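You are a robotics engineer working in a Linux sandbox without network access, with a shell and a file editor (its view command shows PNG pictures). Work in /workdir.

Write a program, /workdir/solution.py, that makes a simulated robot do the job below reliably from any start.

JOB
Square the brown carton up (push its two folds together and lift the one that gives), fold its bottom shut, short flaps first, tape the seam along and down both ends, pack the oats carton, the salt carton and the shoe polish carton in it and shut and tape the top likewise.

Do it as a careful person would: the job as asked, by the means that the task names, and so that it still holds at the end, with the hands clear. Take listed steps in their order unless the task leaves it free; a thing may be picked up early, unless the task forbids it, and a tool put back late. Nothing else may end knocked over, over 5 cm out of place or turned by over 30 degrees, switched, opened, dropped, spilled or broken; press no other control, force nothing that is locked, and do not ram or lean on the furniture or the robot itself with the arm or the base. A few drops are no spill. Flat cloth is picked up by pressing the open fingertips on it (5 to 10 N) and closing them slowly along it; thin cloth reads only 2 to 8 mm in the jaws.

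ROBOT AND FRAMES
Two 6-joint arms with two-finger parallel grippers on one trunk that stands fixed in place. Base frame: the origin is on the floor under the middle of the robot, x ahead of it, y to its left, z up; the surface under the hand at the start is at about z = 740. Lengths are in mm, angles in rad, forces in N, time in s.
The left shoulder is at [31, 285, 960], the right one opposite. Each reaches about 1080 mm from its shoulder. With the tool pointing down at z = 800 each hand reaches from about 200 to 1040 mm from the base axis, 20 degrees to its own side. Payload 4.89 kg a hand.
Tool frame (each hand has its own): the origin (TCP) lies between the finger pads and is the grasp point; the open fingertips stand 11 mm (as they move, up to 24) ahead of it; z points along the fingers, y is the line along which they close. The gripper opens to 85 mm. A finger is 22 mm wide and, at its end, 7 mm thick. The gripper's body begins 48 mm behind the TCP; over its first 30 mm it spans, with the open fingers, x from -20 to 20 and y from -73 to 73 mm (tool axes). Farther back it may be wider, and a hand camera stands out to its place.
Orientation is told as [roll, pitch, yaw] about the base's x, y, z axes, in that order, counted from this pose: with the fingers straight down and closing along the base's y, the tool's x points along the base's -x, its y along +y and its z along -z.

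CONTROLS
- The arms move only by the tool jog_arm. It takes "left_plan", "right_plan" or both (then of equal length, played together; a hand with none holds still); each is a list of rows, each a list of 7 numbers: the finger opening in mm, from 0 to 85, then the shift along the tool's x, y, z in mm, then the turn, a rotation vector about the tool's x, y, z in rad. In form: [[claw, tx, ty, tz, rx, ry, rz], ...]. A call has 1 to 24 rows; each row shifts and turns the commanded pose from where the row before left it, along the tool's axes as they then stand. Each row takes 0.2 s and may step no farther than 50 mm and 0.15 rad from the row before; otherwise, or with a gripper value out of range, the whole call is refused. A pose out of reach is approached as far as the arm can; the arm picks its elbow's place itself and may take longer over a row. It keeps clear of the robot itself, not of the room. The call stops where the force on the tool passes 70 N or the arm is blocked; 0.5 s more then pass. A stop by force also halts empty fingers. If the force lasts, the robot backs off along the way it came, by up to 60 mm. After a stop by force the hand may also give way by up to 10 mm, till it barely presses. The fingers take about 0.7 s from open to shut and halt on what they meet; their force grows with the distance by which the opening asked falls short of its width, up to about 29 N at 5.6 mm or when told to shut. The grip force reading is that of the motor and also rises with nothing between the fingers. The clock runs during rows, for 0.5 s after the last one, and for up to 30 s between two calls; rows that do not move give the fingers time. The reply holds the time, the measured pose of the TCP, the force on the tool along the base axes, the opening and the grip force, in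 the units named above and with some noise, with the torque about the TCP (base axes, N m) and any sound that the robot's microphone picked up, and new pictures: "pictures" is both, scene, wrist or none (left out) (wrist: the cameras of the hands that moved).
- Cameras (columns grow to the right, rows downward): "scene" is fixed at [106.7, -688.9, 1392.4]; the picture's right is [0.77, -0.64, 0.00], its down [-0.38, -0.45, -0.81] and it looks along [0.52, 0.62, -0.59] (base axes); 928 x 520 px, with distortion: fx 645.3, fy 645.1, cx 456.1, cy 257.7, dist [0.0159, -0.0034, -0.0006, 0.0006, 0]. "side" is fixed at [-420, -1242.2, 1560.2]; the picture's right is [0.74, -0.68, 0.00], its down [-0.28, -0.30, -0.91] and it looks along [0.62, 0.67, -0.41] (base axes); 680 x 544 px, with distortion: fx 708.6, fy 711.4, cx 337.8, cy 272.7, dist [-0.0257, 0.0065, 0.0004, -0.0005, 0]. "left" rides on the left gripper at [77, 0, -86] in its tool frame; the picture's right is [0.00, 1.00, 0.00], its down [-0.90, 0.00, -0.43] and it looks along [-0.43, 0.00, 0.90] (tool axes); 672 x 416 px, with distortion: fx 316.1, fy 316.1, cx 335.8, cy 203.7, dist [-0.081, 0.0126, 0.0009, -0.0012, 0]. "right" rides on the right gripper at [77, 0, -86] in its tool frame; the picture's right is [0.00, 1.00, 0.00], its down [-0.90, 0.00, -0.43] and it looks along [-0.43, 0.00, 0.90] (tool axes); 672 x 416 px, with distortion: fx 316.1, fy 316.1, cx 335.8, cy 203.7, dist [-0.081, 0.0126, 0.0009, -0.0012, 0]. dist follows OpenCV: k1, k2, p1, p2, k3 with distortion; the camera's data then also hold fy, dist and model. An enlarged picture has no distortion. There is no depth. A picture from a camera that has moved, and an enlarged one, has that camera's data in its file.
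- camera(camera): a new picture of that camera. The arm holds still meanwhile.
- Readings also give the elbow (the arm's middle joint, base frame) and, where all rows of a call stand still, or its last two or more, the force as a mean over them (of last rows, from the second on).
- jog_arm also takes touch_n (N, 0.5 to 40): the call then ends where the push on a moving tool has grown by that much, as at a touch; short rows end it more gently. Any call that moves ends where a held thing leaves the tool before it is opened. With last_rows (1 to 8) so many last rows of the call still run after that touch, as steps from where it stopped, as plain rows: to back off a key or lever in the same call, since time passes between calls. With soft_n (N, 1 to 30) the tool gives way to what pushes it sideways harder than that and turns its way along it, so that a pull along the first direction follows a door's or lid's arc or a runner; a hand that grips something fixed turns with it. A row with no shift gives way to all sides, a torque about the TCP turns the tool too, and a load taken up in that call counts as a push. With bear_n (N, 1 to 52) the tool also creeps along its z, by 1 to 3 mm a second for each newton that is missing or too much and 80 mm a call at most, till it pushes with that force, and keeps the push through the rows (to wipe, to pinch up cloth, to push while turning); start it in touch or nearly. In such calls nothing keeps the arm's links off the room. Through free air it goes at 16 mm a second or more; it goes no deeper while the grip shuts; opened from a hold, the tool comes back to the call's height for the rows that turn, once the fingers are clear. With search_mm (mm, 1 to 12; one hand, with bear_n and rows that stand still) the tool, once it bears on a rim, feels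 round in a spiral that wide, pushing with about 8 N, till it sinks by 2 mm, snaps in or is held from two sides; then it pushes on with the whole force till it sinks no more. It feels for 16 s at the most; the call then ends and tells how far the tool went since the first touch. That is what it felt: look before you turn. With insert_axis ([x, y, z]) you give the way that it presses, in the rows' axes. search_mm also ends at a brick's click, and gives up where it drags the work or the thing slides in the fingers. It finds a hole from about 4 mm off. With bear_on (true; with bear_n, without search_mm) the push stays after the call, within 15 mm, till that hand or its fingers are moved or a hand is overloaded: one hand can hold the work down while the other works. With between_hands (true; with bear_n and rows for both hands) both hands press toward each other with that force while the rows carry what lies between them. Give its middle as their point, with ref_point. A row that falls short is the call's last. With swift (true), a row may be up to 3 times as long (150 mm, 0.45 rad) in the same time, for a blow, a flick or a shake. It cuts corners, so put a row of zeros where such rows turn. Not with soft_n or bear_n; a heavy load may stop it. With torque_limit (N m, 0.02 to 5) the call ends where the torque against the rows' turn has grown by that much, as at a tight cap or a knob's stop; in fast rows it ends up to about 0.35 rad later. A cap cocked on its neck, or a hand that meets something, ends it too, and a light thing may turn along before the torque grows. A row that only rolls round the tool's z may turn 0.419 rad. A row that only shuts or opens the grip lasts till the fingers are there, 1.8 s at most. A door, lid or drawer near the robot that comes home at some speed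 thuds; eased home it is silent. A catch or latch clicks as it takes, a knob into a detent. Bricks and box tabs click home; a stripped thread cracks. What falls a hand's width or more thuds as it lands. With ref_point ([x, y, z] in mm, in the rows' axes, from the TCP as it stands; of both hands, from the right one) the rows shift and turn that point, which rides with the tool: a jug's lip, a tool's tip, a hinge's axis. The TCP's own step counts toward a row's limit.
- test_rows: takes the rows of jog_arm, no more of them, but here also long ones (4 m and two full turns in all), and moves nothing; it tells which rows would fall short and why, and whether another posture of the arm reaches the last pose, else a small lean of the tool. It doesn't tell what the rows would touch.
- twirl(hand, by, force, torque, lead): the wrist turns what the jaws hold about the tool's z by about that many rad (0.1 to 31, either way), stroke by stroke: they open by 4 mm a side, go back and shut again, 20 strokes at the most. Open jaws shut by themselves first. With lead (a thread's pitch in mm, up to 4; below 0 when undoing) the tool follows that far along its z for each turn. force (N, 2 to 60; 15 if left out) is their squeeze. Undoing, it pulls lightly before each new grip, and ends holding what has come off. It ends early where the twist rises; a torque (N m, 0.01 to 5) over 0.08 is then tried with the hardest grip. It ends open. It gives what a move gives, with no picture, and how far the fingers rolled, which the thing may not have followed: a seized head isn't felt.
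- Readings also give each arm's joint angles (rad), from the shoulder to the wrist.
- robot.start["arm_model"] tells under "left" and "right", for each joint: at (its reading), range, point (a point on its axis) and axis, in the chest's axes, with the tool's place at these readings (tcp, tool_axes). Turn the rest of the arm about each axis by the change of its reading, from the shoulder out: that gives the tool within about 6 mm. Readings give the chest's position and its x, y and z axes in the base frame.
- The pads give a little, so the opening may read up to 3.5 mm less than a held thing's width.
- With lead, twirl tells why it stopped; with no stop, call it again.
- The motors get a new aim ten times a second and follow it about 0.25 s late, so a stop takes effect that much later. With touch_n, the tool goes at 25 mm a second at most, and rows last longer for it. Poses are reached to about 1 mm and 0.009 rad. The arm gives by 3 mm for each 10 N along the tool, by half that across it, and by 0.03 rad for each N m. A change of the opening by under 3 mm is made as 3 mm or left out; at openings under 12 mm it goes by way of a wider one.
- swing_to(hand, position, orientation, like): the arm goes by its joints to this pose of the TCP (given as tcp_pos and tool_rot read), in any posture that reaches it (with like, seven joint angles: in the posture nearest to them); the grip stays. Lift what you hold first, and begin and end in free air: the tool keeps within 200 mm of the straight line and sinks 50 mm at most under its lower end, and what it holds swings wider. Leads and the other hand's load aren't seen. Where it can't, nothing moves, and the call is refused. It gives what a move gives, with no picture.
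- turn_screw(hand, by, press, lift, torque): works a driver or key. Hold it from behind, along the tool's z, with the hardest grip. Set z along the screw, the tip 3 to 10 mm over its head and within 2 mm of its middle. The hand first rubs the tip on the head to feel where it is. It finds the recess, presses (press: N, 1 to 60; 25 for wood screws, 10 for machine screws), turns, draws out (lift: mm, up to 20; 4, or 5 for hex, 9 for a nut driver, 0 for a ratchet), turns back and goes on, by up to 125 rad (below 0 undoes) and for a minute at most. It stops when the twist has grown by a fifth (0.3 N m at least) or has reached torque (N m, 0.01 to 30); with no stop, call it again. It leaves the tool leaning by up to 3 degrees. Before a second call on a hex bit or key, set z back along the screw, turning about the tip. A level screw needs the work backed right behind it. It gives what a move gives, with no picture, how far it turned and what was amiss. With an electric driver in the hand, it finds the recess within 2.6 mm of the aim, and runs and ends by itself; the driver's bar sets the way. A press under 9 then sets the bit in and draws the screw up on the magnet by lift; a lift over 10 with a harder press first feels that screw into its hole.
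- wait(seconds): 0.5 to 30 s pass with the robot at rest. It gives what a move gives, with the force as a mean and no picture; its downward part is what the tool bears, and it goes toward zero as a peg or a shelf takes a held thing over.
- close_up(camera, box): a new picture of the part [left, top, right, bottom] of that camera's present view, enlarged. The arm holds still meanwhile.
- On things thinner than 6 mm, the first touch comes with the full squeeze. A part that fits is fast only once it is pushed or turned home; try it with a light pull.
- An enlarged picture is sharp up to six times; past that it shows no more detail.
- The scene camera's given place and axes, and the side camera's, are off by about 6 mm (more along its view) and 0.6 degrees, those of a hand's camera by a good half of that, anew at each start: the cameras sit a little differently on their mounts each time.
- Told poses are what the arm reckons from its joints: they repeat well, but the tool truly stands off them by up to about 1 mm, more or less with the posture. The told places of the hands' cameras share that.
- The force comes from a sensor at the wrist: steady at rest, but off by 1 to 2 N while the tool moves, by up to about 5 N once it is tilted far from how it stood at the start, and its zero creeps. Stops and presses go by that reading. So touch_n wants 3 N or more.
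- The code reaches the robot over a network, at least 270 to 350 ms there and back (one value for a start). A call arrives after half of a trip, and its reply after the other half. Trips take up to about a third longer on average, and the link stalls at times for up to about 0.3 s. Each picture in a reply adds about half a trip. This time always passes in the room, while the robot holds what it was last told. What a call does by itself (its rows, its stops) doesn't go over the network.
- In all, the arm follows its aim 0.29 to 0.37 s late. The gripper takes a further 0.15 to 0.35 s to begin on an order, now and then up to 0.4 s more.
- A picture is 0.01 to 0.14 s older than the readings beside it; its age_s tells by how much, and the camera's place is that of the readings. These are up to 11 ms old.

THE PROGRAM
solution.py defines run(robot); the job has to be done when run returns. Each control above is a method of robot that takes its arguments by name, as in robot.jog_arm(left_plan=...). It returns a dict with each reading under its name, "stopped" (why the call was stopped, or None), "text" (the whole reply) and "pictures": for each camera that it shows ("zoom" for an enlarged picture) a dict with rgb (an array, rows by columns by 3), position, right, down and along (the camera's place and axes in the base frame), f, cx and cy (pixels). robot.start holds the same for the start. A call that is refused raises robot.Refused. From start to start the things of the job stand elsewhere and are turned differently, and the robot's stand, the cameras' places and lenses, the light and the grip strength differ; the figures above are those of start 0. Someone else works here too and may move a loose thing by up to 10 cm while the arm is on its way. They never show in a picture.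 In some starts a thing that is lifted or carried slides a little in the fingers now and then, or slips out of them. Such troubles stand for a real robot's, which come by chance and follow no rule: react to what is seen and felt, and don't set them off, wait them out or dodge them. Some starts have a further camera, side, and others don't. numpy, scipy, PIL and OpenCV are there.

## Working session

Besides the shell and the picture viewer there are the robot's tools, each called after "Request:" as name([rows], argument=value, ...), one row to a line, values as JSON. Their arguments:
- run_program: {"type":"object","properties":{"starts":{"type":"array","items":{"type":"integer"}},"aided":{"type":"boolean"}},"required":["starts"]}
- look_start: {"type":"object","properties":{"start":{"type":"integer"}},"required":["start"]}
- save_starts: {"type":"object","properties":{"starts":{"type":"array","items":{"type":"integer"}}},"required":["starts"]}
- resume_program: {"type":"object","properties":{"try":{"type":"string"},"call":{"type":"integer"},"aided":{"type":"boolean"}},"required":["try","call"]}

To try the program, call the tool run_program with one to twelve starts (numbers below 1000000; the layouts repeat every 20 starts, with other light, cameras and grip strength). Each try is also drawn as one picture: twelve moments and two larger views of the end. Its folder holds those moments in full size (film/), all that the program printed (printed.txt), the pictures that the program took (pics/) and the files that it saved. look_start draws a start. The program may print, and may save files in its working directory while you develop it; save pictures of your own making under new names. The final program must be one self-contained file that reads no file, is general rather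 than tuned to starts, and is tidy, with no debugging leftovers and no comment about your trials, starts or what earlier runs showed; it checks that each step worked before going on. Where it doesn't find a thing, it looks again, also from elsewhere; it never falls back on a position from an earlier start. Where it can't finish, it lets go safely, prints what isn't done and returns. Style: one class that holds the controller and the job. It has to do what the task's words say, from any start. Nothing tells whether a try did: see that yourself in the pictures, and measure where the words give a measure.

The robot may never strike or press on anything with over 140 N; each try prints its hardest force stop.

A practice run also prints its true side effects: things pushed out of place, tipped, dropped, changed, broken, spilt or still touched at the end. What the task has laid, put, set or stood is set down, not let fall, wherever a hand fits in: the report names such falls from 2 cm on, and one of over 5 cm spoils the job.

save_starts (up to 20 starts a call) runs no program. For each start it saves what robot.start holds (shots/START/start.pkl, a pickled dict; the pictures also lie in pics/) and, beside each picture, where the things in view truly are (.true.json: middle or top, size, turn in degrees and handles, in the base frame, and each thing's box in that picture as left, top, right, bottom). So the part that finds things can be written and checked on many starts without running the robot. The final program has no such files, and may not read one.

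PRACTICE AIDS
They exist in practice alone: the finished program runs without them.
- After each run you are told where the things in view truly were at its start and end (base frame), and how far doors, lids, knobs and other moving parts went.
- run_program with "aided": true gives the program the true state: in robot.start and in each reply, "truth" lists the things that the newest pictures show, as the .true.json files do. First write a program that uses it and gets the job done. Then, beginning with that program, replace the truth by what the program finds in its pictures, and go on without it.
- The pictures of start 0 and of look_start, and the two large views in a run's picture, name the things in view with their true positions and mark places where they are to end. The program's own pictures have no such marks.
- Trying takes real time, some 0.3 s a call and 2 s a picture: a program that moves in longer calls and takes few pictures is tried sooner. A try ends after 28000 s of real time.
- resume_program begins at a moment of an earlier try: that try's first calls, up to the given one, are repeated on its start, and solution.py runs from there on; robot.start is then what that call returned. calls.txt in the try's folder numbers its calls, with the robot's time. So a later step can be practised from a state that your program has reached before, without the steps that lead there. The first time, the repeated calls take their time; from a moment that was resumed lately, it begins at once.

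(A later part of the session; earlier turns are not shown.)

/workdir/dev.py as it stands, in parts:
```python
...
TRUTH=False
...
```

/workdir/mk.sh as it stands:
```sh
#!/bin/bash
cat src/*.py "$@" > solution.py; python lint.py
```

```bash
cd /workdir && cat src/h_pack.py dev.py; cat endpics.sh mv.sh lint.py
```

```text
    # ------------------------------------------------------------------ packing

    def see_good(self, hand, name):
        near = self.goods[name]
        self.goods[name] = self.search(name + " carton", lambda views: self.find_good(views, name, near),
                                       np.r_[near[:2], self.table + near[5]], (hand,), out=110.0, over=330.0)
        return self.goods[name]

    def grasp(self, good):
        """The pose for a grip across a good's width, a little beyond its middle as the camera sees it."""
        def cost(pose):
            yaw = bearing(pose[1][:, 0])
            return (self.crowding(self.headroom, patch(20, 25, (80, 0)), (*good[:2], yaw), 10.0)
                    + 0.1 * abs(wrap(yaw - 170.0)) + 300.0 * self.is_cramped(pose))

        middle = np.r_[good[:2], self.table + GOOD_GRIP]
        return min(((middle - 14.0 * side, leaning(side), good[4] + 19.0)
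                    for side in (heading(good[2]), -heading(good[2]))), key=cost)

    def is_between_fingers(self, hand, good):
        seen, met = self.fit_good([self.view(hand)], good, (30, 18, 10, 5))
        return met > 0.6 and np.linalg.norm(seen[:2] - good[:2]) < 10.0

    def grip_good(self, hand, good):
        """Grip a good gently, across its width or, if it lies on its side, across its height."""
        for span in good[4:]:
            gap = self.grip(hand, span - 5.0)
            if self.reading[hand + "_grip_force"] > 4.0:
                return gap < span + 3.0
        return False

    def take_good(self, hand, name):
        last, blocked = np.zeros(2), False
        for _ in range(6):
            good = self.see_good(hand, name)
            pose, unmoved, last = self.grasp(good), np.linalg.norm(good[:2] - last) < 6.0, good[:2].copy()
            if self.is_cramped(pose) or blocked and unmoved:
                others = [other[:2] for other in self.goods.values() if other is not good]
                good[:2] += self.draw_aside(hand, np.r_[good[:2], self.table + good[5]], others)
                continue
            self.travel(**{hand: shifted(pose, 60.0 * Z)})
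            blocked = self.move(**{hand: pose}, step=4.0, touch=6.0)
            if not blocked and (unmoved or self.is_between_fingers(hand, good)) and self.grip_good(hand, good):
                self.held[hand] = name
                return
            self.let_go(hand, pose[2], 60.0)
        raise Trouble(f"the {name} carton could not be taken")

    def inside(self, hand, along, height, across=-20.0):
        """A hand in the open carton, so high over its floor; it leans where it would not reach."""
        middle, u, v = self.carton_axes()
        spot = np.r_[middle[:2], self.table + FLOOR + height] + along * u + across * v
        lean = np.clip(self.stretch(hand, (spot, leaning(v)))[0] - 795.0, 0.0, 80.0) / 4
        return self.within_reach(hand, (spot, turn(v, -lean) @ leaning(v)), 812.0)

    def look_inside(self, hand):
        """The colours of what lies in the carton, at points 10 mm apart."""
        self.travel(**{hand: (*self.inside(hand, 0.0, 260.0), 85.0)}, clear=270.0)
        view, (x, y, _) = self.view(hand), self.carton["middle"]
        spots = placed(patch(110, 75), x, y, self.table + FLOOR + 35.0, self.carton["yaw"])
        return np.column_stack([weight * self.sample(view, spots, layer)
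                                for layer, weight in (("red", 1.0), ("blue", 1.0), ("light", 0.4))])

    def set_good_in(self, hand, along):
        """Lower the held good into the carton until it rests on something, and let it go."""
        for _ in range(3):
            self.travel(**{hand: self.inside(hand, along, 245.0)}, clear=255.0)
            if not self.move(**{hand: self.inside(hand, along, 75.0)}, step=5.0, touch=6.0):
                self.feel_down(hand, 62.0)
                return self.let_go(hand, self.gap[hand] + 17.0, 55.0)
            self.move(**{hand: self.inside(hand, along, 245.0)}, step=15.0)
            self.see_carton(hands=set(HANDS) - {hand})
        raise Trouble(f"the {self.held[hand]} carton does not go in")

    def push_to_end(self, hand, end):
        """Push the good that was set down last on to one end of the carton."""
        above, behind, pushed = (self.inside(hand, along * end, height, -15.0)
                                 for along, height in ((-16.0, 100.0), (-16.0, 38.0), (44.0, 38.0)))
        self.move(**{hand: [self.inside(hand, 0.0, 100.0), (*above, 0.0)]}, step=15.0)
        self.move(**{hand: [behind, pushed]}, step=5.0, touch=8.0)
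        self.move(**{hand: shifted(self.aim[hand], 50.0 * Z - 8.0 * end * heading(self.carton["yaw"]))}, step=15.0)

    def pack_good(self, name, end):
        """Put a good in the carton, at one end or in the middle, and see that it lies there."""
        for _ in range(5):
            hand, other = sorted(HANDS, key=lambda hand: max(self.stretch(hand, self.grasp(self.goods[name]))[0], 770))
            self.see_carton(hands=(other,))
            before = self.look_inside(hand)
            self.take_good(hand, name)
            try:
                self.set_good_in(hand, 38.0 * end)
                if end:
                    self.push_to_end(hand, end)
                self.move(**{hand: [self.inside(hand, 0.0, height) for height in (110.0, 245.0)]}, step=20.0)
            except Slipped:
                self.goods[name][:2] = self.pose(hand)[0][:2]
            changed = 100.0 * np.sum(np.linalg.norm(self.look_inside(hand) - before, axis=1) > 0.2)
            if changed > 0.45 * np.prod(self.goods[name][3:5]):
                del self.goods[name]
                return
        raise Trouble(f"the {name} carton is not in the brown one")

    def pack(self):
        for name, end in (("oats", -1), ("salt", 1), ("shoe polish", 0)):
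            self.pack_good(name, end)

    # ------------------------------------------------------------------ the job

    def stand_down(self):
        """Set down whatever a hand still holds, and lift both hands clear."""
        for hand in HANDS:
            with suppress(Trouble, Slipped, self.robot.Refused):
                self.aim[hand] = self.pose(hand)
                if self.held[hand]:
                    self.feel_down(hand, self.aim[hand][0][2] - self.table)
                    self.let_go(hand, 85.0)
                self.move(**{hand: self.flight(hand, self.aim[hand], self.table + 330.0)[0]}, step=15.0)

    def work(self):
        steps = [("finding the things", self.survey),
                 ("squaring the carton", self.square),
                 ("standing it bottom up", self.stand_bottom_up),
                 ("folding its bottom", self.fold_flaps),
                 ("taping its bottom", self.tape),
                 ("standing it upright", self.stand_upright),
                 ("packing the goods", self.pack),
                 ("folding its top", self.fold_flaps),
                 ("taping its top", self.tape)]
        try:
            while steps:
                steps[0][1]()
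                steps.pop(0)
        except (Trouble, Slipped, self.robot.Refused) as trouble:
            self.stand_down()
            print(f"Stopped because {trouble}. Not done: {', '.join(name for name, _ in steps)}.")
        else:
            print("The carton is packed and taped shut.")


def run(robot):
    CartonPacker(robot).work()

import pickle
TRUTH=False
np.set_printoptions(precision=1,suppress=True,linewidth=220)
def tsum(r):
    t=r.get('truth') or []
    if isinstance(t,dict): t=t['things']
    T={x['name']:x for x in t}; o=''
    P=lambda n:np.array(T['brown carton'+n]['centre'],float)
    for a,b in((' left wall',' right wall'),('',' back wall')):
        if 'brown carton'+a in T and 'brown carton'+b in T: o+='c%s '%((P(a)+P(b))/2); break
    if 'brown carton' in T: o+='y%s t%s '%(T['brown carton']['yaw'],T['brown carton']['tilt'])
    for n in sorted(T):
        if n.startswith('brown carton ') and 'now' in T[n] and abs(T[n]['now'])>1.5: o+=''.join(x[0] for x in n.split()[2:4])+'=%.0f '%T[n]['now']
    return o,T
LOG=[]
def _ti(s,*a):
    import inspect
    Exception.__init__(s,*a); print('[%d %s: %s]'%(LOG[0].n,'<'.join([x.function for x in inspect.stack()[1:5] if x.function not in('move','run')][:2]),str(a[0])[:90]),end=' ')
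Trouble.__init__=Slipped.__init__=_ti
class Spy:
    """robot wrapper: counts calls, logs moves to a file"""
    def __init__(s,r): s.r=r; s.Refused=r.Refused; LOG.append(s); s.start=r.start; s.n=0; s.f=open('moves.txt','w'); s.truth={}; s.was={}
    def __getattr__(s,k):
        def f(**a):
            o=getattr(s.r,k)(**a); s.n+=1; s.last=o
            import inspect; st=[x.function for x in inspect.stack()[1:6] if x.function not in('move','flanking','run','<listcomp>','<dictcomp>','work','steady_force')]
            t='%d %s %s'%(s.n,k[:3],'<'.join(st[:2]))
            if k=='jog_arm':
                for h in HANDS:
                    if h+'_plan' in a: t+=' | %s%s F%s g%.0f/%.0f'%(h[0],np.array(o[h+'_tcp_pos']).round().astype(int),np.array(o[h+'_ft_force']),o[h+'_finger_gap'],o[h+'_grip_force'])
                if 'out of reach' in o['text']: t+=' REACH '+o['text'].split('as the arm can:')[1].split('\n')[0]; print('[%d reach %s]'%(s.n,st[0]),end=' ')
                if o['stopped']: t+=' STOP '+o['stopped'][11:58]
                if TRUTH: t+=' '+tsum(o)[0]
                t+=''.join(' %s=%s'%(x,o[x]) for x in o if 'sound' in x or 'hear' in x)
            elif k=='wait': t+=' mean l%s r%s %s'%(np.array(o['left_ft_force']),np.array(o['right_ft_force']),o.get('heard',''))
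            else: x,T=tsum(o); s.truth.update(T); t+=' '+x
            for n,x in tsum(o)[1].items():
                if n in('oats carton','salt carton','shoe polish carton','red tape gun'):
                    q=np.r_[x['centre'],x['yaw'],x.get('tilt',0)]
                    if n not in s.was or abs(q-s.was[n]).max()>2.5: t+=' @%s%s'%(n[:4],q.round().astype(int)); s.was[n]=q
            s.f.write(t+'\n'); s.f.flush(); return o
        return f
class Dev(CartonPacker):
    def view(s,h):
        r=s.robot.camera(camera=h); s.shots.append((h,r['pictures'][h],{k:v for k,v in s.reading.items() if k not in('pictures','truth')},r.get('truth'),s.robot.n))
        return s.read_picture(h,r['pictures'][h])
    def fit(s,*a):
        r=CartonPacker.fit(s,*a); s.met=r[1]; return r
    def see_carton(s,*a,**k):
        CartonPacker.see_carton(s,*a,**k); c=s.carton
        print(s.robot.n,'see',c['stance'],c['middle'],'y%.1f sh%.0f'%(c['yaw'],c['shear']),c['flaps'],'met %.2f'%s.met,'|',tsum({'truth':list(s.robot.truth.values())})[0],file=s.robot.f)
    def tape_lies(s):
        r=CartonPacker.tape_lies(s); print('' if r else '[%d no tape] '%s.robot.n,end=''); return r
    def gun_is_firm(s):
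        r=CartonPacker.gun_is_firm(s); print('' if r else '[%d not firm met %.2f] '%(s.robot.n,s.met),end=''); return r
    def draw_gun(s,r): print('[%d draw_gun %d]'%(s.robot.n,r),end=' '); CartonPacker.draw_gun(s,r)
    def draw_aside(s,*a): print('[%d aside]'%s.robot.n,end=' '); return CartonPacker.draw_aside(s,*a)
def ends(p):
    m,u,v=p.carton_axes()
    p.look(left=looking(m-330*u+260*Z,m-100*u),right=looking(m+300*u-80*v+300*Z,m+100*u))
KEEP=lambda p:{k:v for k,v in p.__dict__.items() if k not in('robot','reading','shots')}
def run(robot):
    p=Dev(Spy(robot)); p.shots=[]
    if RESUME:
        C=[pickle.load(open('/workdir/runs/%s.pkl'%f,'rb')) for f in RESUME]
        p.__dict__.update(min(C,key=lambda c:sum(np.linalg.norm(c['aim'][h][0]-p.pose(h)[0]) for h in HANDS))); p.robot.n=p.n
    try:
        for i,name in enumerate(STEPS):
            name(p) if callable(name) else getattr(p,name)()
            p.n=p.robot.n; print(p.n,end='; '); pickle.dump(KEEP(p),open('state%d.pkl'%p.n,'wb'))
    except (Trouble,Slipped) as e:
        import traceback; print('FAILED',[x.name for x in traceback.extract_tb(e.__traceback__)][1:]); open('last.txt','w').write(p.robot.last['text'])
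    finally: pickle.dump(p.shots,open('shots.pkl','wb'))
#!/bin/bash
python - "$@" <<'P'
import cv2,glob,sys,numpy as np
f=sum([sorted(glob.glob(f'runs/{r}/pics/*.png'))[-2:] for r in sys.argv[1:]],[])
cv2.imwrite('tmp/m.png',np.hstack([cv2.resize(cv2.imread(x)[30:300,210:470],None,fx=1.3,fy=1.3,interpolation=cv2.INTER_CUBIC) for x in f]))
P
#!/bin/bash
# mv.sh RUN FROM TO [full]
awk -v a=$2 -v b=$3 '$1>=a && $1<=b' runs/$1/moves.txt | grep -v ' cam ' | sed -E 's/ t[0-9]+ / /; s/[blr]w=[0-9]+ //g; s/<(lay_tape|tape|pack_good|pack|fold_flaps|<module>)//; s/ jog//; s/STOP [^:]*: the force on the[a-z ]*/TOUCH /; s/ +/ /g; s/\[ /[/g' | { [ -z "$4" ] && sed -E 's/[a-z][bt]=[-0-9]+ //g' || cat; } | cut -c1-170
import ast,builtins,symtable,re,sys
src=open('solution.py').read(); g={}; exec(compile(src,'solution.py','exec'),g)
def walk(t):
    for s in t.get_symbols():
        if t.get_name()!='top' and s.is_global() and s.is_referenced() and s.get_name() not in g and not hasattr(builtins,s.get_name()): print('undefined',s.get_name(),'in',t.get_name())
    for c in t.get_children(): walk(c)
walk(symtable.symtable(src,'solution.py','exec'))
T=ast.parse(src); C=g['CartonPacker']
A=[n for n in ast.walk(T) if isinstance(n,ast.Attribute) and isinstance(n.value,ast.Name) and n.value.id=='self']
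st={n.attr for n in A if isinstance(n.ctx,ast.Store)}
for n in A:
    if n.attr not in st and not hasattr(C,n.attr): print('no attr',n.attr,n.lineno)
import inspect
for n in ast.walk(T):
    if isinstance(n,ast.Call) and n.func in A and hasattr(C,n.func.attr) and not any(isinstance(a,ast.Starred) for a in n.args) and all(k.arg for k in n.keywords):
        f=inspect.getattr_static(C,n.func.attr); k=0 if isinstance(f,staticmethod) else 1
        try: inspect.signature(getattr(C,n.func.attr)).bind(*[0]*(len(n.args)+k),**{x.arg:0 for x in n.keywords})
        except TypeError as e: print('call',n.func.attr,n.lineno,e)
```

```bash
cd /workdir && cat > t.py <<'E'
RESUME=None; TRUTH=True
STEPS=['survey','square','stand_bottom_up','fold_flaps','tape','stand_upright','pack','fold_flaps','tape']
E
cp t.py tmp/t_full.py; ./mk.sh dev.py t.py; mkdir -p bak/src_055 && cp src/* bak/src_055/
```

```text
(no output)
```

Request:
run_program(starts=[135,139,123,130,120,127], aided=true)

```text
start 135: the program ran to its end; ended at 908 s after 347 calls; force stops 0; side effects: none; picture: runs/055_start135/film.png
truly, at the start (base frame, mm): brown carton middle [720.0, -241.0, 742.0], turned -102.0 degrees; oats carton middle [786.0, 69.0, 760.0], turned 71.0 degrees; brown carton inside top [676.0, -231.0, 828.0], turned -102.0 degrees; salt carton middle [654.0, 86.0, 758.0], turned -80.0 degrees; shoe polish carton middle [624.0, -35.0, 755.0], turned 119.0 degrees; brown carton back bottom flap middle [592.0, -387.0, 752.0], turned to 0.0 degrees (shut 90.0, open 0.0); brown carton right bottom flap middle [588.0, -422.0, 745.0], turned to -0.0 degrees (shut 90.0, open 0.0); brown carton back wall middle [684.0, -407.0, 752.0], turned to 178.0 degrees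 (shut 90.0, open 0.0); brown carton right wall middle [676.0, -441.0, 745.0], turned to 2.0 degrees (shut 90.0, open 0.0); brown carton back top flap middle [775.0, -427.0, 752.0], turned to 0.0 degrees (shut 90.0, open 0.0); brown carton right top flap middle [764.0, -460.0, 745.0], turned to -0.0 degrees (shut 90.0, open 0.0); brown carton front bottom flap middle [628.0, -221.0, 742.0], turned to 0.0 degrees (shut 90.0, open 0.0); eight tile middle [690.0, 310.0, 777.0], turned -90.0 degrees; brown carton left bottom flap middle [640.0, -187.0, 749.0], turned to 0.0 degrees (shut 90.0, open 0.0); brown carton left wall middle [728.0, -207.0, 749.0], turned to 2.0 degrees (shut 90.0, open 0.0); seven tile middle [760.0, 310.0, 777.0], turned -90.0 degrees
truly, at the end (base frame, mm): brown carton middle [692.0, -197.0, 792.0], turned -45.0 degrees; oats carton middle [582.0, -200.0, 767.0], turned -150.0 degrees; brown carton inside top [631.0, -259.0, 748.0], turned -45.0 degrees; salt carton middle [694.0, -312.0, 765.0], turned 61.0 degrees; shoe polish carton middle [631.0, -261.0, 758.0], turned 46.0 degrees; brown carton left top flap middle [575.0, -204.0, 839.0], turned to 89.8 degrees (shut 90.0, open 0.0); brown carton left wall middle [544.0, -173.0, 792.0], turned to 89.7 degrees (shut 90.0, open 0.0); brown carton right top flap middle [687.0, -314.0, 839.0], turned to 89.8 degrees (shut 90.0, open 0.0); brown carton right wall middle [717.0, -345.0, 792.0], turned to 89.7 degrees (shut 90.0, open 0.0); brown carton front top flap middle [661.0, -228.0, 843.0], turned to 90.1 degrees (shut 90.0, open 0.0); brown carton back top flap middle [600.0, -290.0, 843.0], turned to 89.8 degrees (shut 90.0, open 0.0); brown carton left bottom flap middle [575.0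, -204.0, 745.0], turned to 89.7 degrees (shut 90.0, open 0.0); brown carton right bottom flap middle [687.0, -314.0, 745.0], turned to 89.7 degrees (shut 90.0, open 0.0); brown carton back wall middle [570.0, -321.0, 792.0], turned to 90.3 degrees (shut 90.0, open 0.0); red tape gun middle [804.0, -632.0, 769.0], turned 7.0 degrees; brown carton front bottom flap middle [661.0, -228.0, 742.0], turned to 90.0 degrees (shut 90.0, open 0.0)
truly, parts that move: brown carton back bottom flap turns from 90 (shut) to 0 (open) degrees: 0 at the start, 0 to 90.3 on the way, 90 at the end; brown carton right bottom flap turns from 90 (shut) to 0 (open) degrees: -0 at the start, -0 to 95.8 on the way, 89.7 at the end; brown carton back wall turns from 90 (shut) to 0 (open) degrees: 178 at the start, 50.5 to 178 on the way, 90.3 at the end; brown carton right wall turns from 90 (shut) to 0 (open) degrees: 2 at the start, 2 to 129.5 on the way, 89.7 at the end; brown carton back top flap turns from 90 (shut) to 0 (open) degrees: 0 at the start, -0.6 to 90.3 on the way, 89.8 at the end; brown carton right top flap turns from 90 (shut) to 0 (open) degrees: -0 at the start, -0 to 97.7 on the way, 89.8 at the end; brown carton front bottom flap turns from 90 (shut) to 0 (open) degrees: 0 at the start, -0.9 to 90.3 on the way, 90 at the end; brown carton left bottom flap turns from 90 (shut) to 0 (open) degrees: 0 at the start, 0 to 97.3 on the way, 89.7 at the end
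9; 26; 42; 65; 144; 170; 247; 270; 347;

start 139: the program ran to its end; ended at 932 s after 337 calls; force stops 0; side effects: none; picture: runs/055_start139/film.png
truly, at the start (base frame, mm): brown carton middle [492.0, -179.0, 742.0], turned -71.0 degrees; oats carton middle [741.0, 93.0, 760.0], turned -122.0 degrees; brown carton inside top [450.0, -194.0, 828.0], turned -71.0 degrees; salt carton middle [520.0, 45.0, 758.0], turned -39.0 degrees; shoe polish carton middle [452.0, 145.0, 755.0], turned -16.0 degrees; brown carton back wall middle [548.0, -340.0, 752.0], turned to 178.0 degrees (shut 90.0, open 0.0); brown carton back top flap middle [637.0, -309.0, 752.0], turned to 0.0 degrees (shut 90.0, open 0.0); brown carton right wall middle [560.0, -373.0, 745.0], turned to 2.0 degrees (shut 90.0, open 0.0); brown carton right top flap middle [645.0, -343.0, 745.0], turned to -0.0 degrees (shut 90.0, open 0.0); seven tile middle [610.0, 360.0, 777.0], turned -90.0 degrees; brown carton back bottom flap middle [460.0, -371.0, 752.0], turned to 0.0 degrees (shut 90.0, open 0.0); brown carton right bottom flap middle [475.0, -402.0, 745.0], turned to -0.0 degrees (shut 90.0, open 0.0); eight tile middle [540.0, 360.0, 777.0], turned -90.0 degrees; brown carton front top flap middle [581.0, -148.0, 742.0], turned to 0.0 degrees (shut 90.0, open 0.0); six tile middle [610.0, 410.0, 777.0], turned -90.0 degrees; brown carton left wall middle [481.0, -146.0, 749.0], turned to 2.0 degrees (shut 90.0, open 0.0)
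truly, at the end (base frame, mm): brown carton middle [613.0, -127.0, 792.0], turned -44.0 degrees; oats carton middle [496.0, -131.0, 767.0], turned 36.0 degrees; brown carton inside top [552.0, -189.0, 748.0], turned -44.0 degrees; salt carton middle [610.0, -249.0, 765.0], turned -128.0 degrees; shoe polish carton middle [552.0, -191.0, 758.0], turned -135.0 degrees; brown carton left top flap middle [496.0, -134.0, 839.0], turned to 89.8 degrees (shut 90.0, open 0.0); brown carton left wall middle [465.0, -104.0, 792.0], turned to 89.7 degrees (shut 90.0, open 0.0); brown carton right top flap middle [608.0, -244.0, 839.0], turned to 89.8 degrees (shut 90.0, open 0.0); brown carton right wall middle [639.0, -275.0, 792.0], turned to 89.7 degrees (shut 90.0, open 0.0); brown carton front top flap middle [583.0, -158.0, 843.0], turned to 90.1 degrees (shut 90.0, open 0.0); brown carton back top flap middle [522.0, -221.0, 843.0], turned to 89.7 degrees (shut 90.0, open 0.0); brown carton left bottom flap middle [496.0, -134.0, 745.0], turned to 89.7 degrees (shut 90.0, open 0.0); leaflet middle [889.0, -267.0, 873.0], turned -98.0 degrees; brown carton back wall middle [492.0, -252.0, 792.0], turned to 90.3 degrees (shut 90.0, open 0.0); brown carton right bottom flap middle [608.0, -244.0, 745.0], turned to 89.7 degrees (shut 90.0, open 0.0); brown carton front bottom flap middle [583.0, -158.0, 742.0], turned to 90.0 degrees (shut 90.0, open 0.0)
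truly, parts that move: brown carton back wall turns from 90 (shut) to 0 (open) degrees: 178 at the start, 50.2 to 178 on the way, 90.3 at the end; brown carton back top flap turns from 90 (shut) to 0 (open) degrees: 0 at the start, -0.6 to 90.3 on the way, 89.7 at the end; brown carton right wall turns from 90 (shut) to 0 (open) degrees: 2 at the start, 2 to 129.8 on the way, 89.7 at the end; brown carton right top flap turns from 90 (shut) to 0 (open) degrees: -0 at the start, -0 to 98 on the way, 89.8 at the end; brown carton back bottom flap turns from 90 (shut) to 0 (open) degrees: 0 at the start, 0 to 90.3 on the way, 90 at the end; brown carton right bottom flap turns from 90 (shut) to 0 (open) degrees: -0 at the start, -0 to 96.4 on the way, 89.7 at the end; brown carton front top flap turns from 90 (shut) to 0 (open) degrees: 0 at the start, -0.8 to 90.3 on the way, 90.1 at the end; brown carton left wall turns from 90 (shut) to 0 (open) degrees: 2 at the start, 2 to 129.8 on the way, 89.7 at the end
9; 33; 49; 72; 142; 168; 243; 266; 337;

start 123: the program ran to its end; ended at 927 s after 350 calls; force stops 0; side effects: none; picture: runs/055_start123/film.png
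truly, at the start (base frame, mm): brown carton middle [529.0, -165.0, 742.0], turned -58.0 degrees; oats carton middle [839.0, 87.0, 760.0], turned 120.0 degrees; brown carton inside top [492.0, -189.0, 828.0], turned -58.0 degrees; salt carton middle [660.0, 174.0, 758.0], turned 149.0 degrees; shoe polish carton middle [675.0, 75.0, 755.0], turned -161.0 degrees; brown carton back wall middle [620.0, -308.0, 752.0], turned to 178.0 degrees (shut 90.0, open 0.0); brown carton back bottom flap middle [541.0, -359.0, 752.0], turned to 0.0 degrees (shut 90.0, open 0.0); brown carton left top flap middle [587.0, -87.0, 749.0], turned to 0.0 degrees (shut 90.0, open 0.0); brown carton right wall middle [639.0, -338.0, 745.0], turned to 2.0 degrees (shut 90.0, open 0.0); brown carton back top flap middle [699.0, -258.0, 752.0], turned to 0.0 degrees (shut 90.0, open 0.0); brown carton right bottom flap middle [563.0, -386.0, 745.0], turned to -0.0 degrees (shut 90.0, open 0.0); brown carton right top flap middle [715.0, -290.0, 745.0], turned to -0.0 degrees (shut 90.0, open 0.0); brown carton left wall middle [511.0, -135.0, 749.0], turned to 2.0 degrees (shut 90.0, open 0.0); brown carton front top flap middle [609.0, -115.0, 742.0], turned to 0.0 degrees (shut 90.0, open 0.0); brown carton front bottom flap middle [450.0, -215.0, 742.0], turned to 0.0 degrees (shut 90.0, open 0.0); brown carton left bottom flap middle [435.0, -183.0, 749.0], turned to 0.0 degrees (shut 90.0, open 0.0)
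truly, at the end (base frame, mm): brown carton middle [664.0, -118.0, 792.0], turned -45.0 degrees; oats carton middle [543.0, -121.0, 767.0], turned 37.0 degrees; brown carton inside top [603.0, -179.0, 748.0], turned -45.0 degrees; salt carton middle [659.0, -240.0, 765.0], turned 50.0 degrees; shoe polish carton middle [598.0, -182.0, 758.0], turned 44.0 degrees; brown carton left top flap middle [548.0, -123.0, 839.0], turned to 89.8 degrees (shut 90.0, open 0.0); brown carton left wall middle [517.0, -93.0, 792.0], turned to 89.6 degrees (shut 90.0, open 0.0); brown carton right top flap middle [658.0, -235.0, 839.0], turned to 89.8 degrees (shut 90.0, open 0.0); brown carton right wall middle [689.0, -266.0, 792.0], turned to 89.6 degrees (shut 90.0, open 0.0); brown carton back top flap middle [572.0, -210.0, 843.0], turned to 89.8 degrees (shut 90.0, open 0.0); brown carton front top flap middle [634.0, -148.0, 843.0], turned to 90.1 degrees (shut 90.0, open 0.0); brown carton left bottom flap middle [548.0, -123.0, 745.0], turned to 89.7 degrees (shut 90.0, open 0.0); red tape gun middle [674.0, -508.0, 769.0], turned 4.0 degrees; brown carton back wall middle [541.0, -241.0, 792.0], turned to 90.4 degrees (shut 90.0, open 0.0); leaflet middle [958.0, -242.0, 873.0], turned -96.0 degrees; brown carton back bottom flap middle [572.0, -210.0, 742.0], turned to 90.0 degrees (shut 90.0, open 0.0)
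truly, parts that move: brown carton back wall turns from 90 (shut) to 0 (open) degrees: 178 at the start, 50.7 to 178 on the way, 90.4 at the end; brown carton back bottom flap turns from 90 (shut) to 0 (open) degrees: 0 at the start, 0 to 90.3 on the way, 90 at the end; brown carton left top flap turns from 90 (shut) to 0 (open) degrees: 0 at the start, 0 to 96.9 on the way, 89.8 at the end; brown carton right wall turns from 90 (shut) to 0 (open) degrees: 2 at the start, 2 to 129.3 on the way, 89.6 at the end; brown carton back top flap turns from 90 (shut) to 0 (open) degrees: 0 at the start, -0.3 to 90.3 on the way, 89.8 at the end; brown carton right bottom flap turns from 90 (shut) to 0 (open) degrees: -0 at the start, -0 to 97.8 on the way, 89.7 at the end; brown carton right top flap turns from 90 (shut) to 0 (open) degrees: -0 at the start, -0 to 97.4 on the way, 89.8 at the end; brown carton left wall turns from 90 (shut) to 0 (open) degrees: 2 at the start, 2 to 129.3 on the way, 89.6 at the end
9; 33; 49; 72; 145; 171; 246; 269; 350;

start 130: the program ran to its end; ended at 911 s after 341 calls; force stops 0; side effects: none; picture: runs/055_start130/film.png
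truly, at the start (base frame, mm): brown carton middle [486.0, -155.0, 742.0], turned -87.0 degrees; oats carton middle [675.0, 183.0, 760.0], turned -1.0 degrees; brown carton inside top [441.0, -158.0, 828.0], turned -87.0 degrees; salt carton middle [546.0, 59.0, 758.0], turned -14.0 degrees; shoe polish carton middle [420.0, 172.0, 755.0], turned -84.0 degrees; brown carton back wall middle [494.0, -325.0, 752.0], turned to 178.0 degrees (shut 90.0, open 0.0); brown carton left wall middle [484.0, -120.0, 749.0], turned to 2.0 degrees (shut 90.0, open 0.0); brown carton front top flap middle [579.0, -151.0, 742.0], turned to 0.0 degrees (shut 90.0, open 0.0); brown carton back top flap middle [588.0, -320.0, 752.0], turned to 0.0 degrees (shut 90.0, open 0.0); brown carton left top flap middle [574.0, -116.0, 749.0], turned to 0.0 degrees (shut 90.0, open 0.0); brown carton right wall middle [496.0, -360.0, 745.0], turned to 2.0 degrees (shut 90.0, open 0.0); brown carton front bottom flap middle [392.0, -160.0, 742.0], turned to 0.0 degrees (shut 90.0, open 0.0); brown carton back bottom flap middle [401.0, -330.0, 752.0], turned to 0.0 degrees (shut 90.0, open 0.0); brown carton left bottom flap middle [394.0, -125.0, 749.0], turned to 0.0 degrees (shut 90.0, open 0.0); brown carton right top flap middle [586.0, -356.0, 745.0], turned to -0.0 degrees (shut 90.0, open 0.0); brown carton right bottom flap middle [406.0, -365.0, 745.0], turned to -0.0 degrees (shut 90.0, open 0.0)
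truly, at the end (base frame, mm): brown carton middle [630.0, -121.0, 792.0], turned -45.0 degrees; oats carton middle [507.0, -126.0, 767.0], turned -143.0 degrees; brown carton inside top [568.0, -183.0, 748.0], turned -45.0 degrees; salt carton middle [622.0, -246.0, 765.0], turned -130.0 degrees; shoe polish carton middle [562.0, -188.0, 758.0], turned 44.0 degrees; brown carton left top flap middle [513.0, -127.0, 839.0], turned to 89.8 degrees (shut 90.0, open 0.0); brown carton left wall middle [482.0, -96.0, 792.0], turned to 89.8 degrees (shut 90.0, open 0.0); brown carton right top flap middle [624.0, -238.0, 839.0], turned to 89.8 degrees (shut 90.0, open 0.0); brown carton right wall middle [654.0, -269.0, 792.0], turned to 89.8 degrees (shut 90.0, open 0.0); brown carton back top flap middle [538.0, -214.0, 843.0], turned to 89.8 degrees (shut 90.0, open 0.0); brown carton front top flap middle [599.0, -152.0, 843.0], turned to 90.1 degrees (shut 90.0, open 0.0); brown carton left bottom flap middle [513.0, -127.0, 745.0], turned to 89.7 degrees (shut 90.0, open 0.0); brown carton back wall middle [507.0, -244.0, 792.0], turned to 90.2 degrees (shut 90.0, open 0.0); red tape gun middle [627.0, -565.0, 769.0], turned 29.0 degrees; brown carton front bottom flap middle [599.0, -152.0, 742.0], turned to 90.0 degrees (shut 90.0, open 0.0); brown carton back bottom flap middle [538.0, -214.0, 742.0], turned to 90.0 degrees (shut 90.0, open 0.0)
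truly, parts that move: brown carton back wall turns from 90 (shut) to 0 (open) degrees: 178 at the start, 50.7 to 178 on the way, 90.2 at the end; brown carton left wall turns from 90 (shut) to 0 (open) degrees: 2 at the start, 2 to 129.3 on the way, 89.8 at the end; brown carton front top flap turns from 90 (shut) to 0 (open) degrees: 0 at the start, 0 to 90.3 on the way, 90.1 at the end; brown carton back top flap turns from 90 (shut) to 0 (open) degrees: 0 at the start, -0.3 to 90.3 on the way, 89.8 at the end; brown carton left top flap turns from 90 (shut) to 0 (open) degrees: 0 at the start, 0 to 98.2 on the way, 89.8 at the end; brown carton right wall turns from 90 (shut) to 0 (open) degrees: 2 at the start, 2 to 129.3 on the way, 89.8 at the end; brown carton front bottom flap turns from 90 (shut) to 0 (open) degrees: 0 at the start, -0.5 to 90.3 on the way, 90 at the end; brown carton back bottom flap turns from 90 (shut) to 0 (open) degrees: 0 at the start, 0 to 90.3 on the way, 90 at the end
9; 33; 49; 72; 145; 171; 242; 265; 341;

start 120: the program ran to its end; ended at 891 s after 341 calls; force stops 0; side effects: none; picture: runs/055_start120/film.png
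truly, at the start (base frame, mm): brown carton middle [553.0, -139.0, 742.0], turned -83.0 degrees; oats carton middle [715.0, 93.0, 760.0], turned 119.0 degrees; brown carton inside top [509.0, -145.0, 828.0], turned -83.0 degrees; salt carton middle [513.0, 136.0, 758.0], turned -109.0 degrees; shoe polish carton middle [421.0, 36.0, 755.0], turned -93.0 degrees; brown carton back wall middle [574.0, -308.0, 752.0], turned to 178.0 degrees (shut 90.0, open 0.0); brown carton right wall middle [579.0, -343.0, 745.0], turned to 2.0 degrees (shut 90.0, open 0.0); brown carton back top flap middle [668.0, -296.0, 752.0], turned to 0.0 degrees (shut 90.0, open 0.0); brown carton right top flap middle [668.0, -331.0, 745.0], turned to -0.0 degrees (shut 90.0, open 0.0); brown carton back bottom flap middle [481.0, -319.0, 752.0], turned to 0.0 degrees (shut 90.0, open 0.0); brown carton right bottom flap middle [490.0, -354.0, 745.0], turned to -0.0 degrees (shut 90.0, open 0.0); seven tile middle [610.0, 360.0, 777.0], turned -90.0 degrees; leaflet middle [835.0, -231.0, 873.0], turned -89.0 degrees; brown carton front top flap middle [646.0, -127.0, 742.0], turned to 0.0 degrees (shut 90.0, open 0.0); brown carton left wall middle [549.0, -104.0, 749.0], turned to 2.0 degrees (shut 90.0, open 0.0); brown carton front bottom flap middle [460.0, -151.0, 742.0], turned to 0.0 degrees (shut 90.0, open 0.0)
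truly, at the end (base frame, mm): brown carton middle [604.0, -194.0, 792.0], turned -44.0 degrees; oats carton middle [486.0, -198.0, 767.0], turned 37.0 degrees; brown carton inside top [544.0, -256.0, 748.0], turned -44.0 degrees; salt carton middle [605.0, -310.0, 765.0], turned 61.0 degrees; shoe polish carton middle [545.0, -256.0, 758.0], turned -132.0 degrees; brown carton left top flap middle [487.0, -202.0, 839.0], turned to 89.8 degrees (shut 90.0, open 0.0); brown carton left wall middle [456.0, -172.0, 792.0], turned to 89.8 degrees (shut 90.0, open 0.0); brown carton right top flap middle [600.0, -311.0, 839.0], turned to 89.8 degrees (shut 90.0, open 0.0); brown carton right wall middle [631.0, -341.0, 792.0], turned to 89.8 degrees (shut 90.0, open 0.0); brown carton front top flap middle [574.0, -225.0, 843.0], turned to 90.1 degrees (shut 90.0, open 0.0); brown carton back top flap middle [513.0, -288.0, 843.0], turned to 89.8 degrees (shut 90.0, open 0.0); brown carton left bottom flap middle [487.0, -202.0, 745.0], turned to 89.7 degrees (shut 90.0, open 0.0); brown carton back wall middle [483.0, -319.0, 792.0], turned to 90.2 degrees (shut 90.0, open 0.0); brown carton right bottom flap middle [600.0, -311.0, 745.0], turned to 89.7 degrees (shut 90.0, open 0.0); red tape gun middle [588.0, -612.0, 769.0], turned 11.0 degrees; leaflet middle [836.0, -231.0, 873.0], turned -89.0 degrees
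truly, parts that move: brown carton back wall turns from 90 (shut) to 0 (open) degrees: 178 at the start, 50.3 to 178 on the way, 90.2 at the end; brown carton right wall turns from 90 (shut) to 0 (open) degrees: 2 at the start, 2 to 129.7 on the way, 89.8 at the end; brown carton back top flap turns from 90 (shut) to 0 (open) degrees: 0 at the start, -0.4 to 90.3 on the way, 89.8 at the end; brown carton right top flap turns from 90 (shut) to 0 (open) degrees: -0 at the start, -0 to 97.3 on the way, 89.8 at the end; brown carton back bottom flap turns from 90 (shut) to 0 (open) degrees: 0 at the start, 0 to 90.3 on the way, 90 at the end; brown carton right bottom flap turns from 90 (shut) to 0 (open) degrees: -0 at the start, -0 to 96.8 on the way, 89.7 at the end; brown carton front top flap turns from 90 (shut) to 0 (open) degrees: 0 at the start, -0.9 to 90.3 on the way, 90.1 at the end; brown carton left wall turns from 90 (shut) to 0 (open) degrees: 2 at the start, 2 to 129.7 on the way, 89.8 at the end
9; 26; 42; 65; 140; 166; 241; 264; 341;

start 127: the program ran to its end; ended at 896 s after 335 calls; force stops 0; side effects: none; picture: runs/055_start127/film.png
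truly, at the start (base frame, mm): brown carton middle [645.0, -80.0, 742.0], turned -90.0 degrees; oats carton middle [693.0, 189.0, 760.0], turned -106.0 degrees; brown carton inside top [600.0, -80.0, 828.0], turned -90.0 degrees; salt carton middle [531.0, 269.0, 758.0], turned -70.0 degrees; shoe polish carton middle [530.0, 133.0, 755.0], turned 98.0 degrees; eight tile middle [640.0, 460.0, 777.0], turned -90.0 degrees; seven tile middle [710.0, 460.0, 777.0], turned -90.0 degrees; three tile middle [640.0, 510.0, 777.0], turned -90.0 degrees; six tile middle [710.0, 510.0, 777.0], turned -90.0 degrees; brown carton back bottom flap middle [551.0, -250.0, 752.0], turned to 0.0 degrees (shut 90.0, open 0.0); brown carton right bottom flap middle [555.0, -285.0, 745.0], turned to -0.0 degrees (shut 90.0, open 0.0); zero tile middle [640.0, 560.0, 777.0], turned -90.0 degrees; brown carton back wall middle [645.0, -250.0, 752.0], turned to 178.0 degrees (shut 90.0, open 0.0); five tile middle [710.0, 560.0, 777.0], turned -90.0 degrees; brown carton right wall middle [645.0, -285.0, 745.0], turned to 2.0 degrees (shut 90.0, open 0.0); brown carton front bottom flap middle [551.0, -80.0, 742.0], turned to 0.0 degrees (shut 90.0, open 0.0)
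truly, at the end (base frame, mm): brown carton middle [660.0, -116.0, 792.0], turned -45.0 degrees; oats carton middle [544.0, -120.0, 767.0], turned 33.0 degrees; brown carton inside top [599.0, -178.0, 748.0], turned -45.0 degrees; salt carton middle [658.0, -231.0, 765.0], turned 65.0 degrees; shoe polish carton middle [597.0, -182.0, 758.0], turned 46.0 degrees; brown carton left top flap middle [543.0, -122.0, 839.0], turned to 89.7 degrees (shut 90.0, open 0.0); brown carton left wall middle [513.0, -92.0, 792.0], turned to 89.8 degrees (shut 90.0, open 0.0); brown carton right top flap middle [654.0, -234.0, 839.0], turned to 89.7 degrees (shut 90.0, open 0.0); brown carton right wall middle [685.0, -264.0, 792.0], turned to 89.8 degrees (shut 90.0, open 0.0); brown carton front top flap middle [629.0, -147.0, 843.0], turned to 90.0 degrees (shut 90.0, open 0.0); brown carton back top flap middle [568.0, -209.0, 843.0], turned to 89.8 degrees (shut 90.0, open 0.0); brown carton left bottom flap middle [543.0, -122.0, 745.0], turned to 89.7 degrees (shut 90.0, open 0.0); red tape gun middle [674.0, -519.0, 769.0], turned 10.0 degrees; brown carton back wall middle [537.0, -239.0, 792.0], turned to 90.2 degrees (shut 90.0, open 0.0); brown carton right bottom flap middle [654.0, -234.0, 745.0], turned to 89.7 degrees (shut 90.0, open 0.0); brown carton front bottom flap middle [629.0, -147.0, 742.0], turned to 90.0 degrees (shut 90.0, open 0.0)
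truly, parts that move: brown carton back bottom flap turns from 90 (shut) to 0 (open) degrees: 0 at the start, 0 to 90.3 on the way, 90 at the end; brown carton right bottom flap turns from 90 (shut) to 0 (open) degrees: -0 at the start, -0 to 96.8 on the way, 89.7 at the end; brown carton back wall turns from 90 (shut) to 0 (open) degrees: 178 at the start, 50.3 to 178 on the way, 90.2 at the end; brown carton right wall turns from 90 (shut) to 0 (open) degrees: 2 at the start, 2 to 129.7 on the way, 89.8 at the end; brown carton front bottom flap turns from 90 (shut) to 0 (open) degrees: 0 at the start, -0.6 to 90.3 on the way, 90 at the end; brown carton left bottom flap turns from 90 (shut) to 0 (open) degrees: 0 at the start, 0 to 97.1 on the way, 89.7 at the end; brown carton left wall turns from 90 (shut) to 0 (open) degrees: 2 at the start, 2 to 129.7 on the way, 89.8 at the end; brown carton left top flap turns from 90 (shut) to 0 (open) degrees: 0 at the start, 0 to 96.9 on the way, 89.7 at the end
9; 26; 42; 65; 138; 164; 241; 264; 335;
```

```bash
cd /workdir; ./endpics.sh 055_start135 055_start139 055_start123; ls runs/055_start135 | head -30; ls runs/055_start135/film
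```

```text
calls.txt
film
film.png
moves.txt
pics
printed.txt
shots.pkl
solution.py
state144.pkl
state170.pkl
state247.pkl
state26.pkl
state270.pkl
state347.pkl
state42.pkl
state65.pkl
state9.pkl
00_0s.png
01_37s.png
02_81s.png
03_107s.png
04_140s.png
05_219s.png
06_277s.png
07_388s.png
08_482s.png
09_598s.png
10_819s.png
11_908s.png
```

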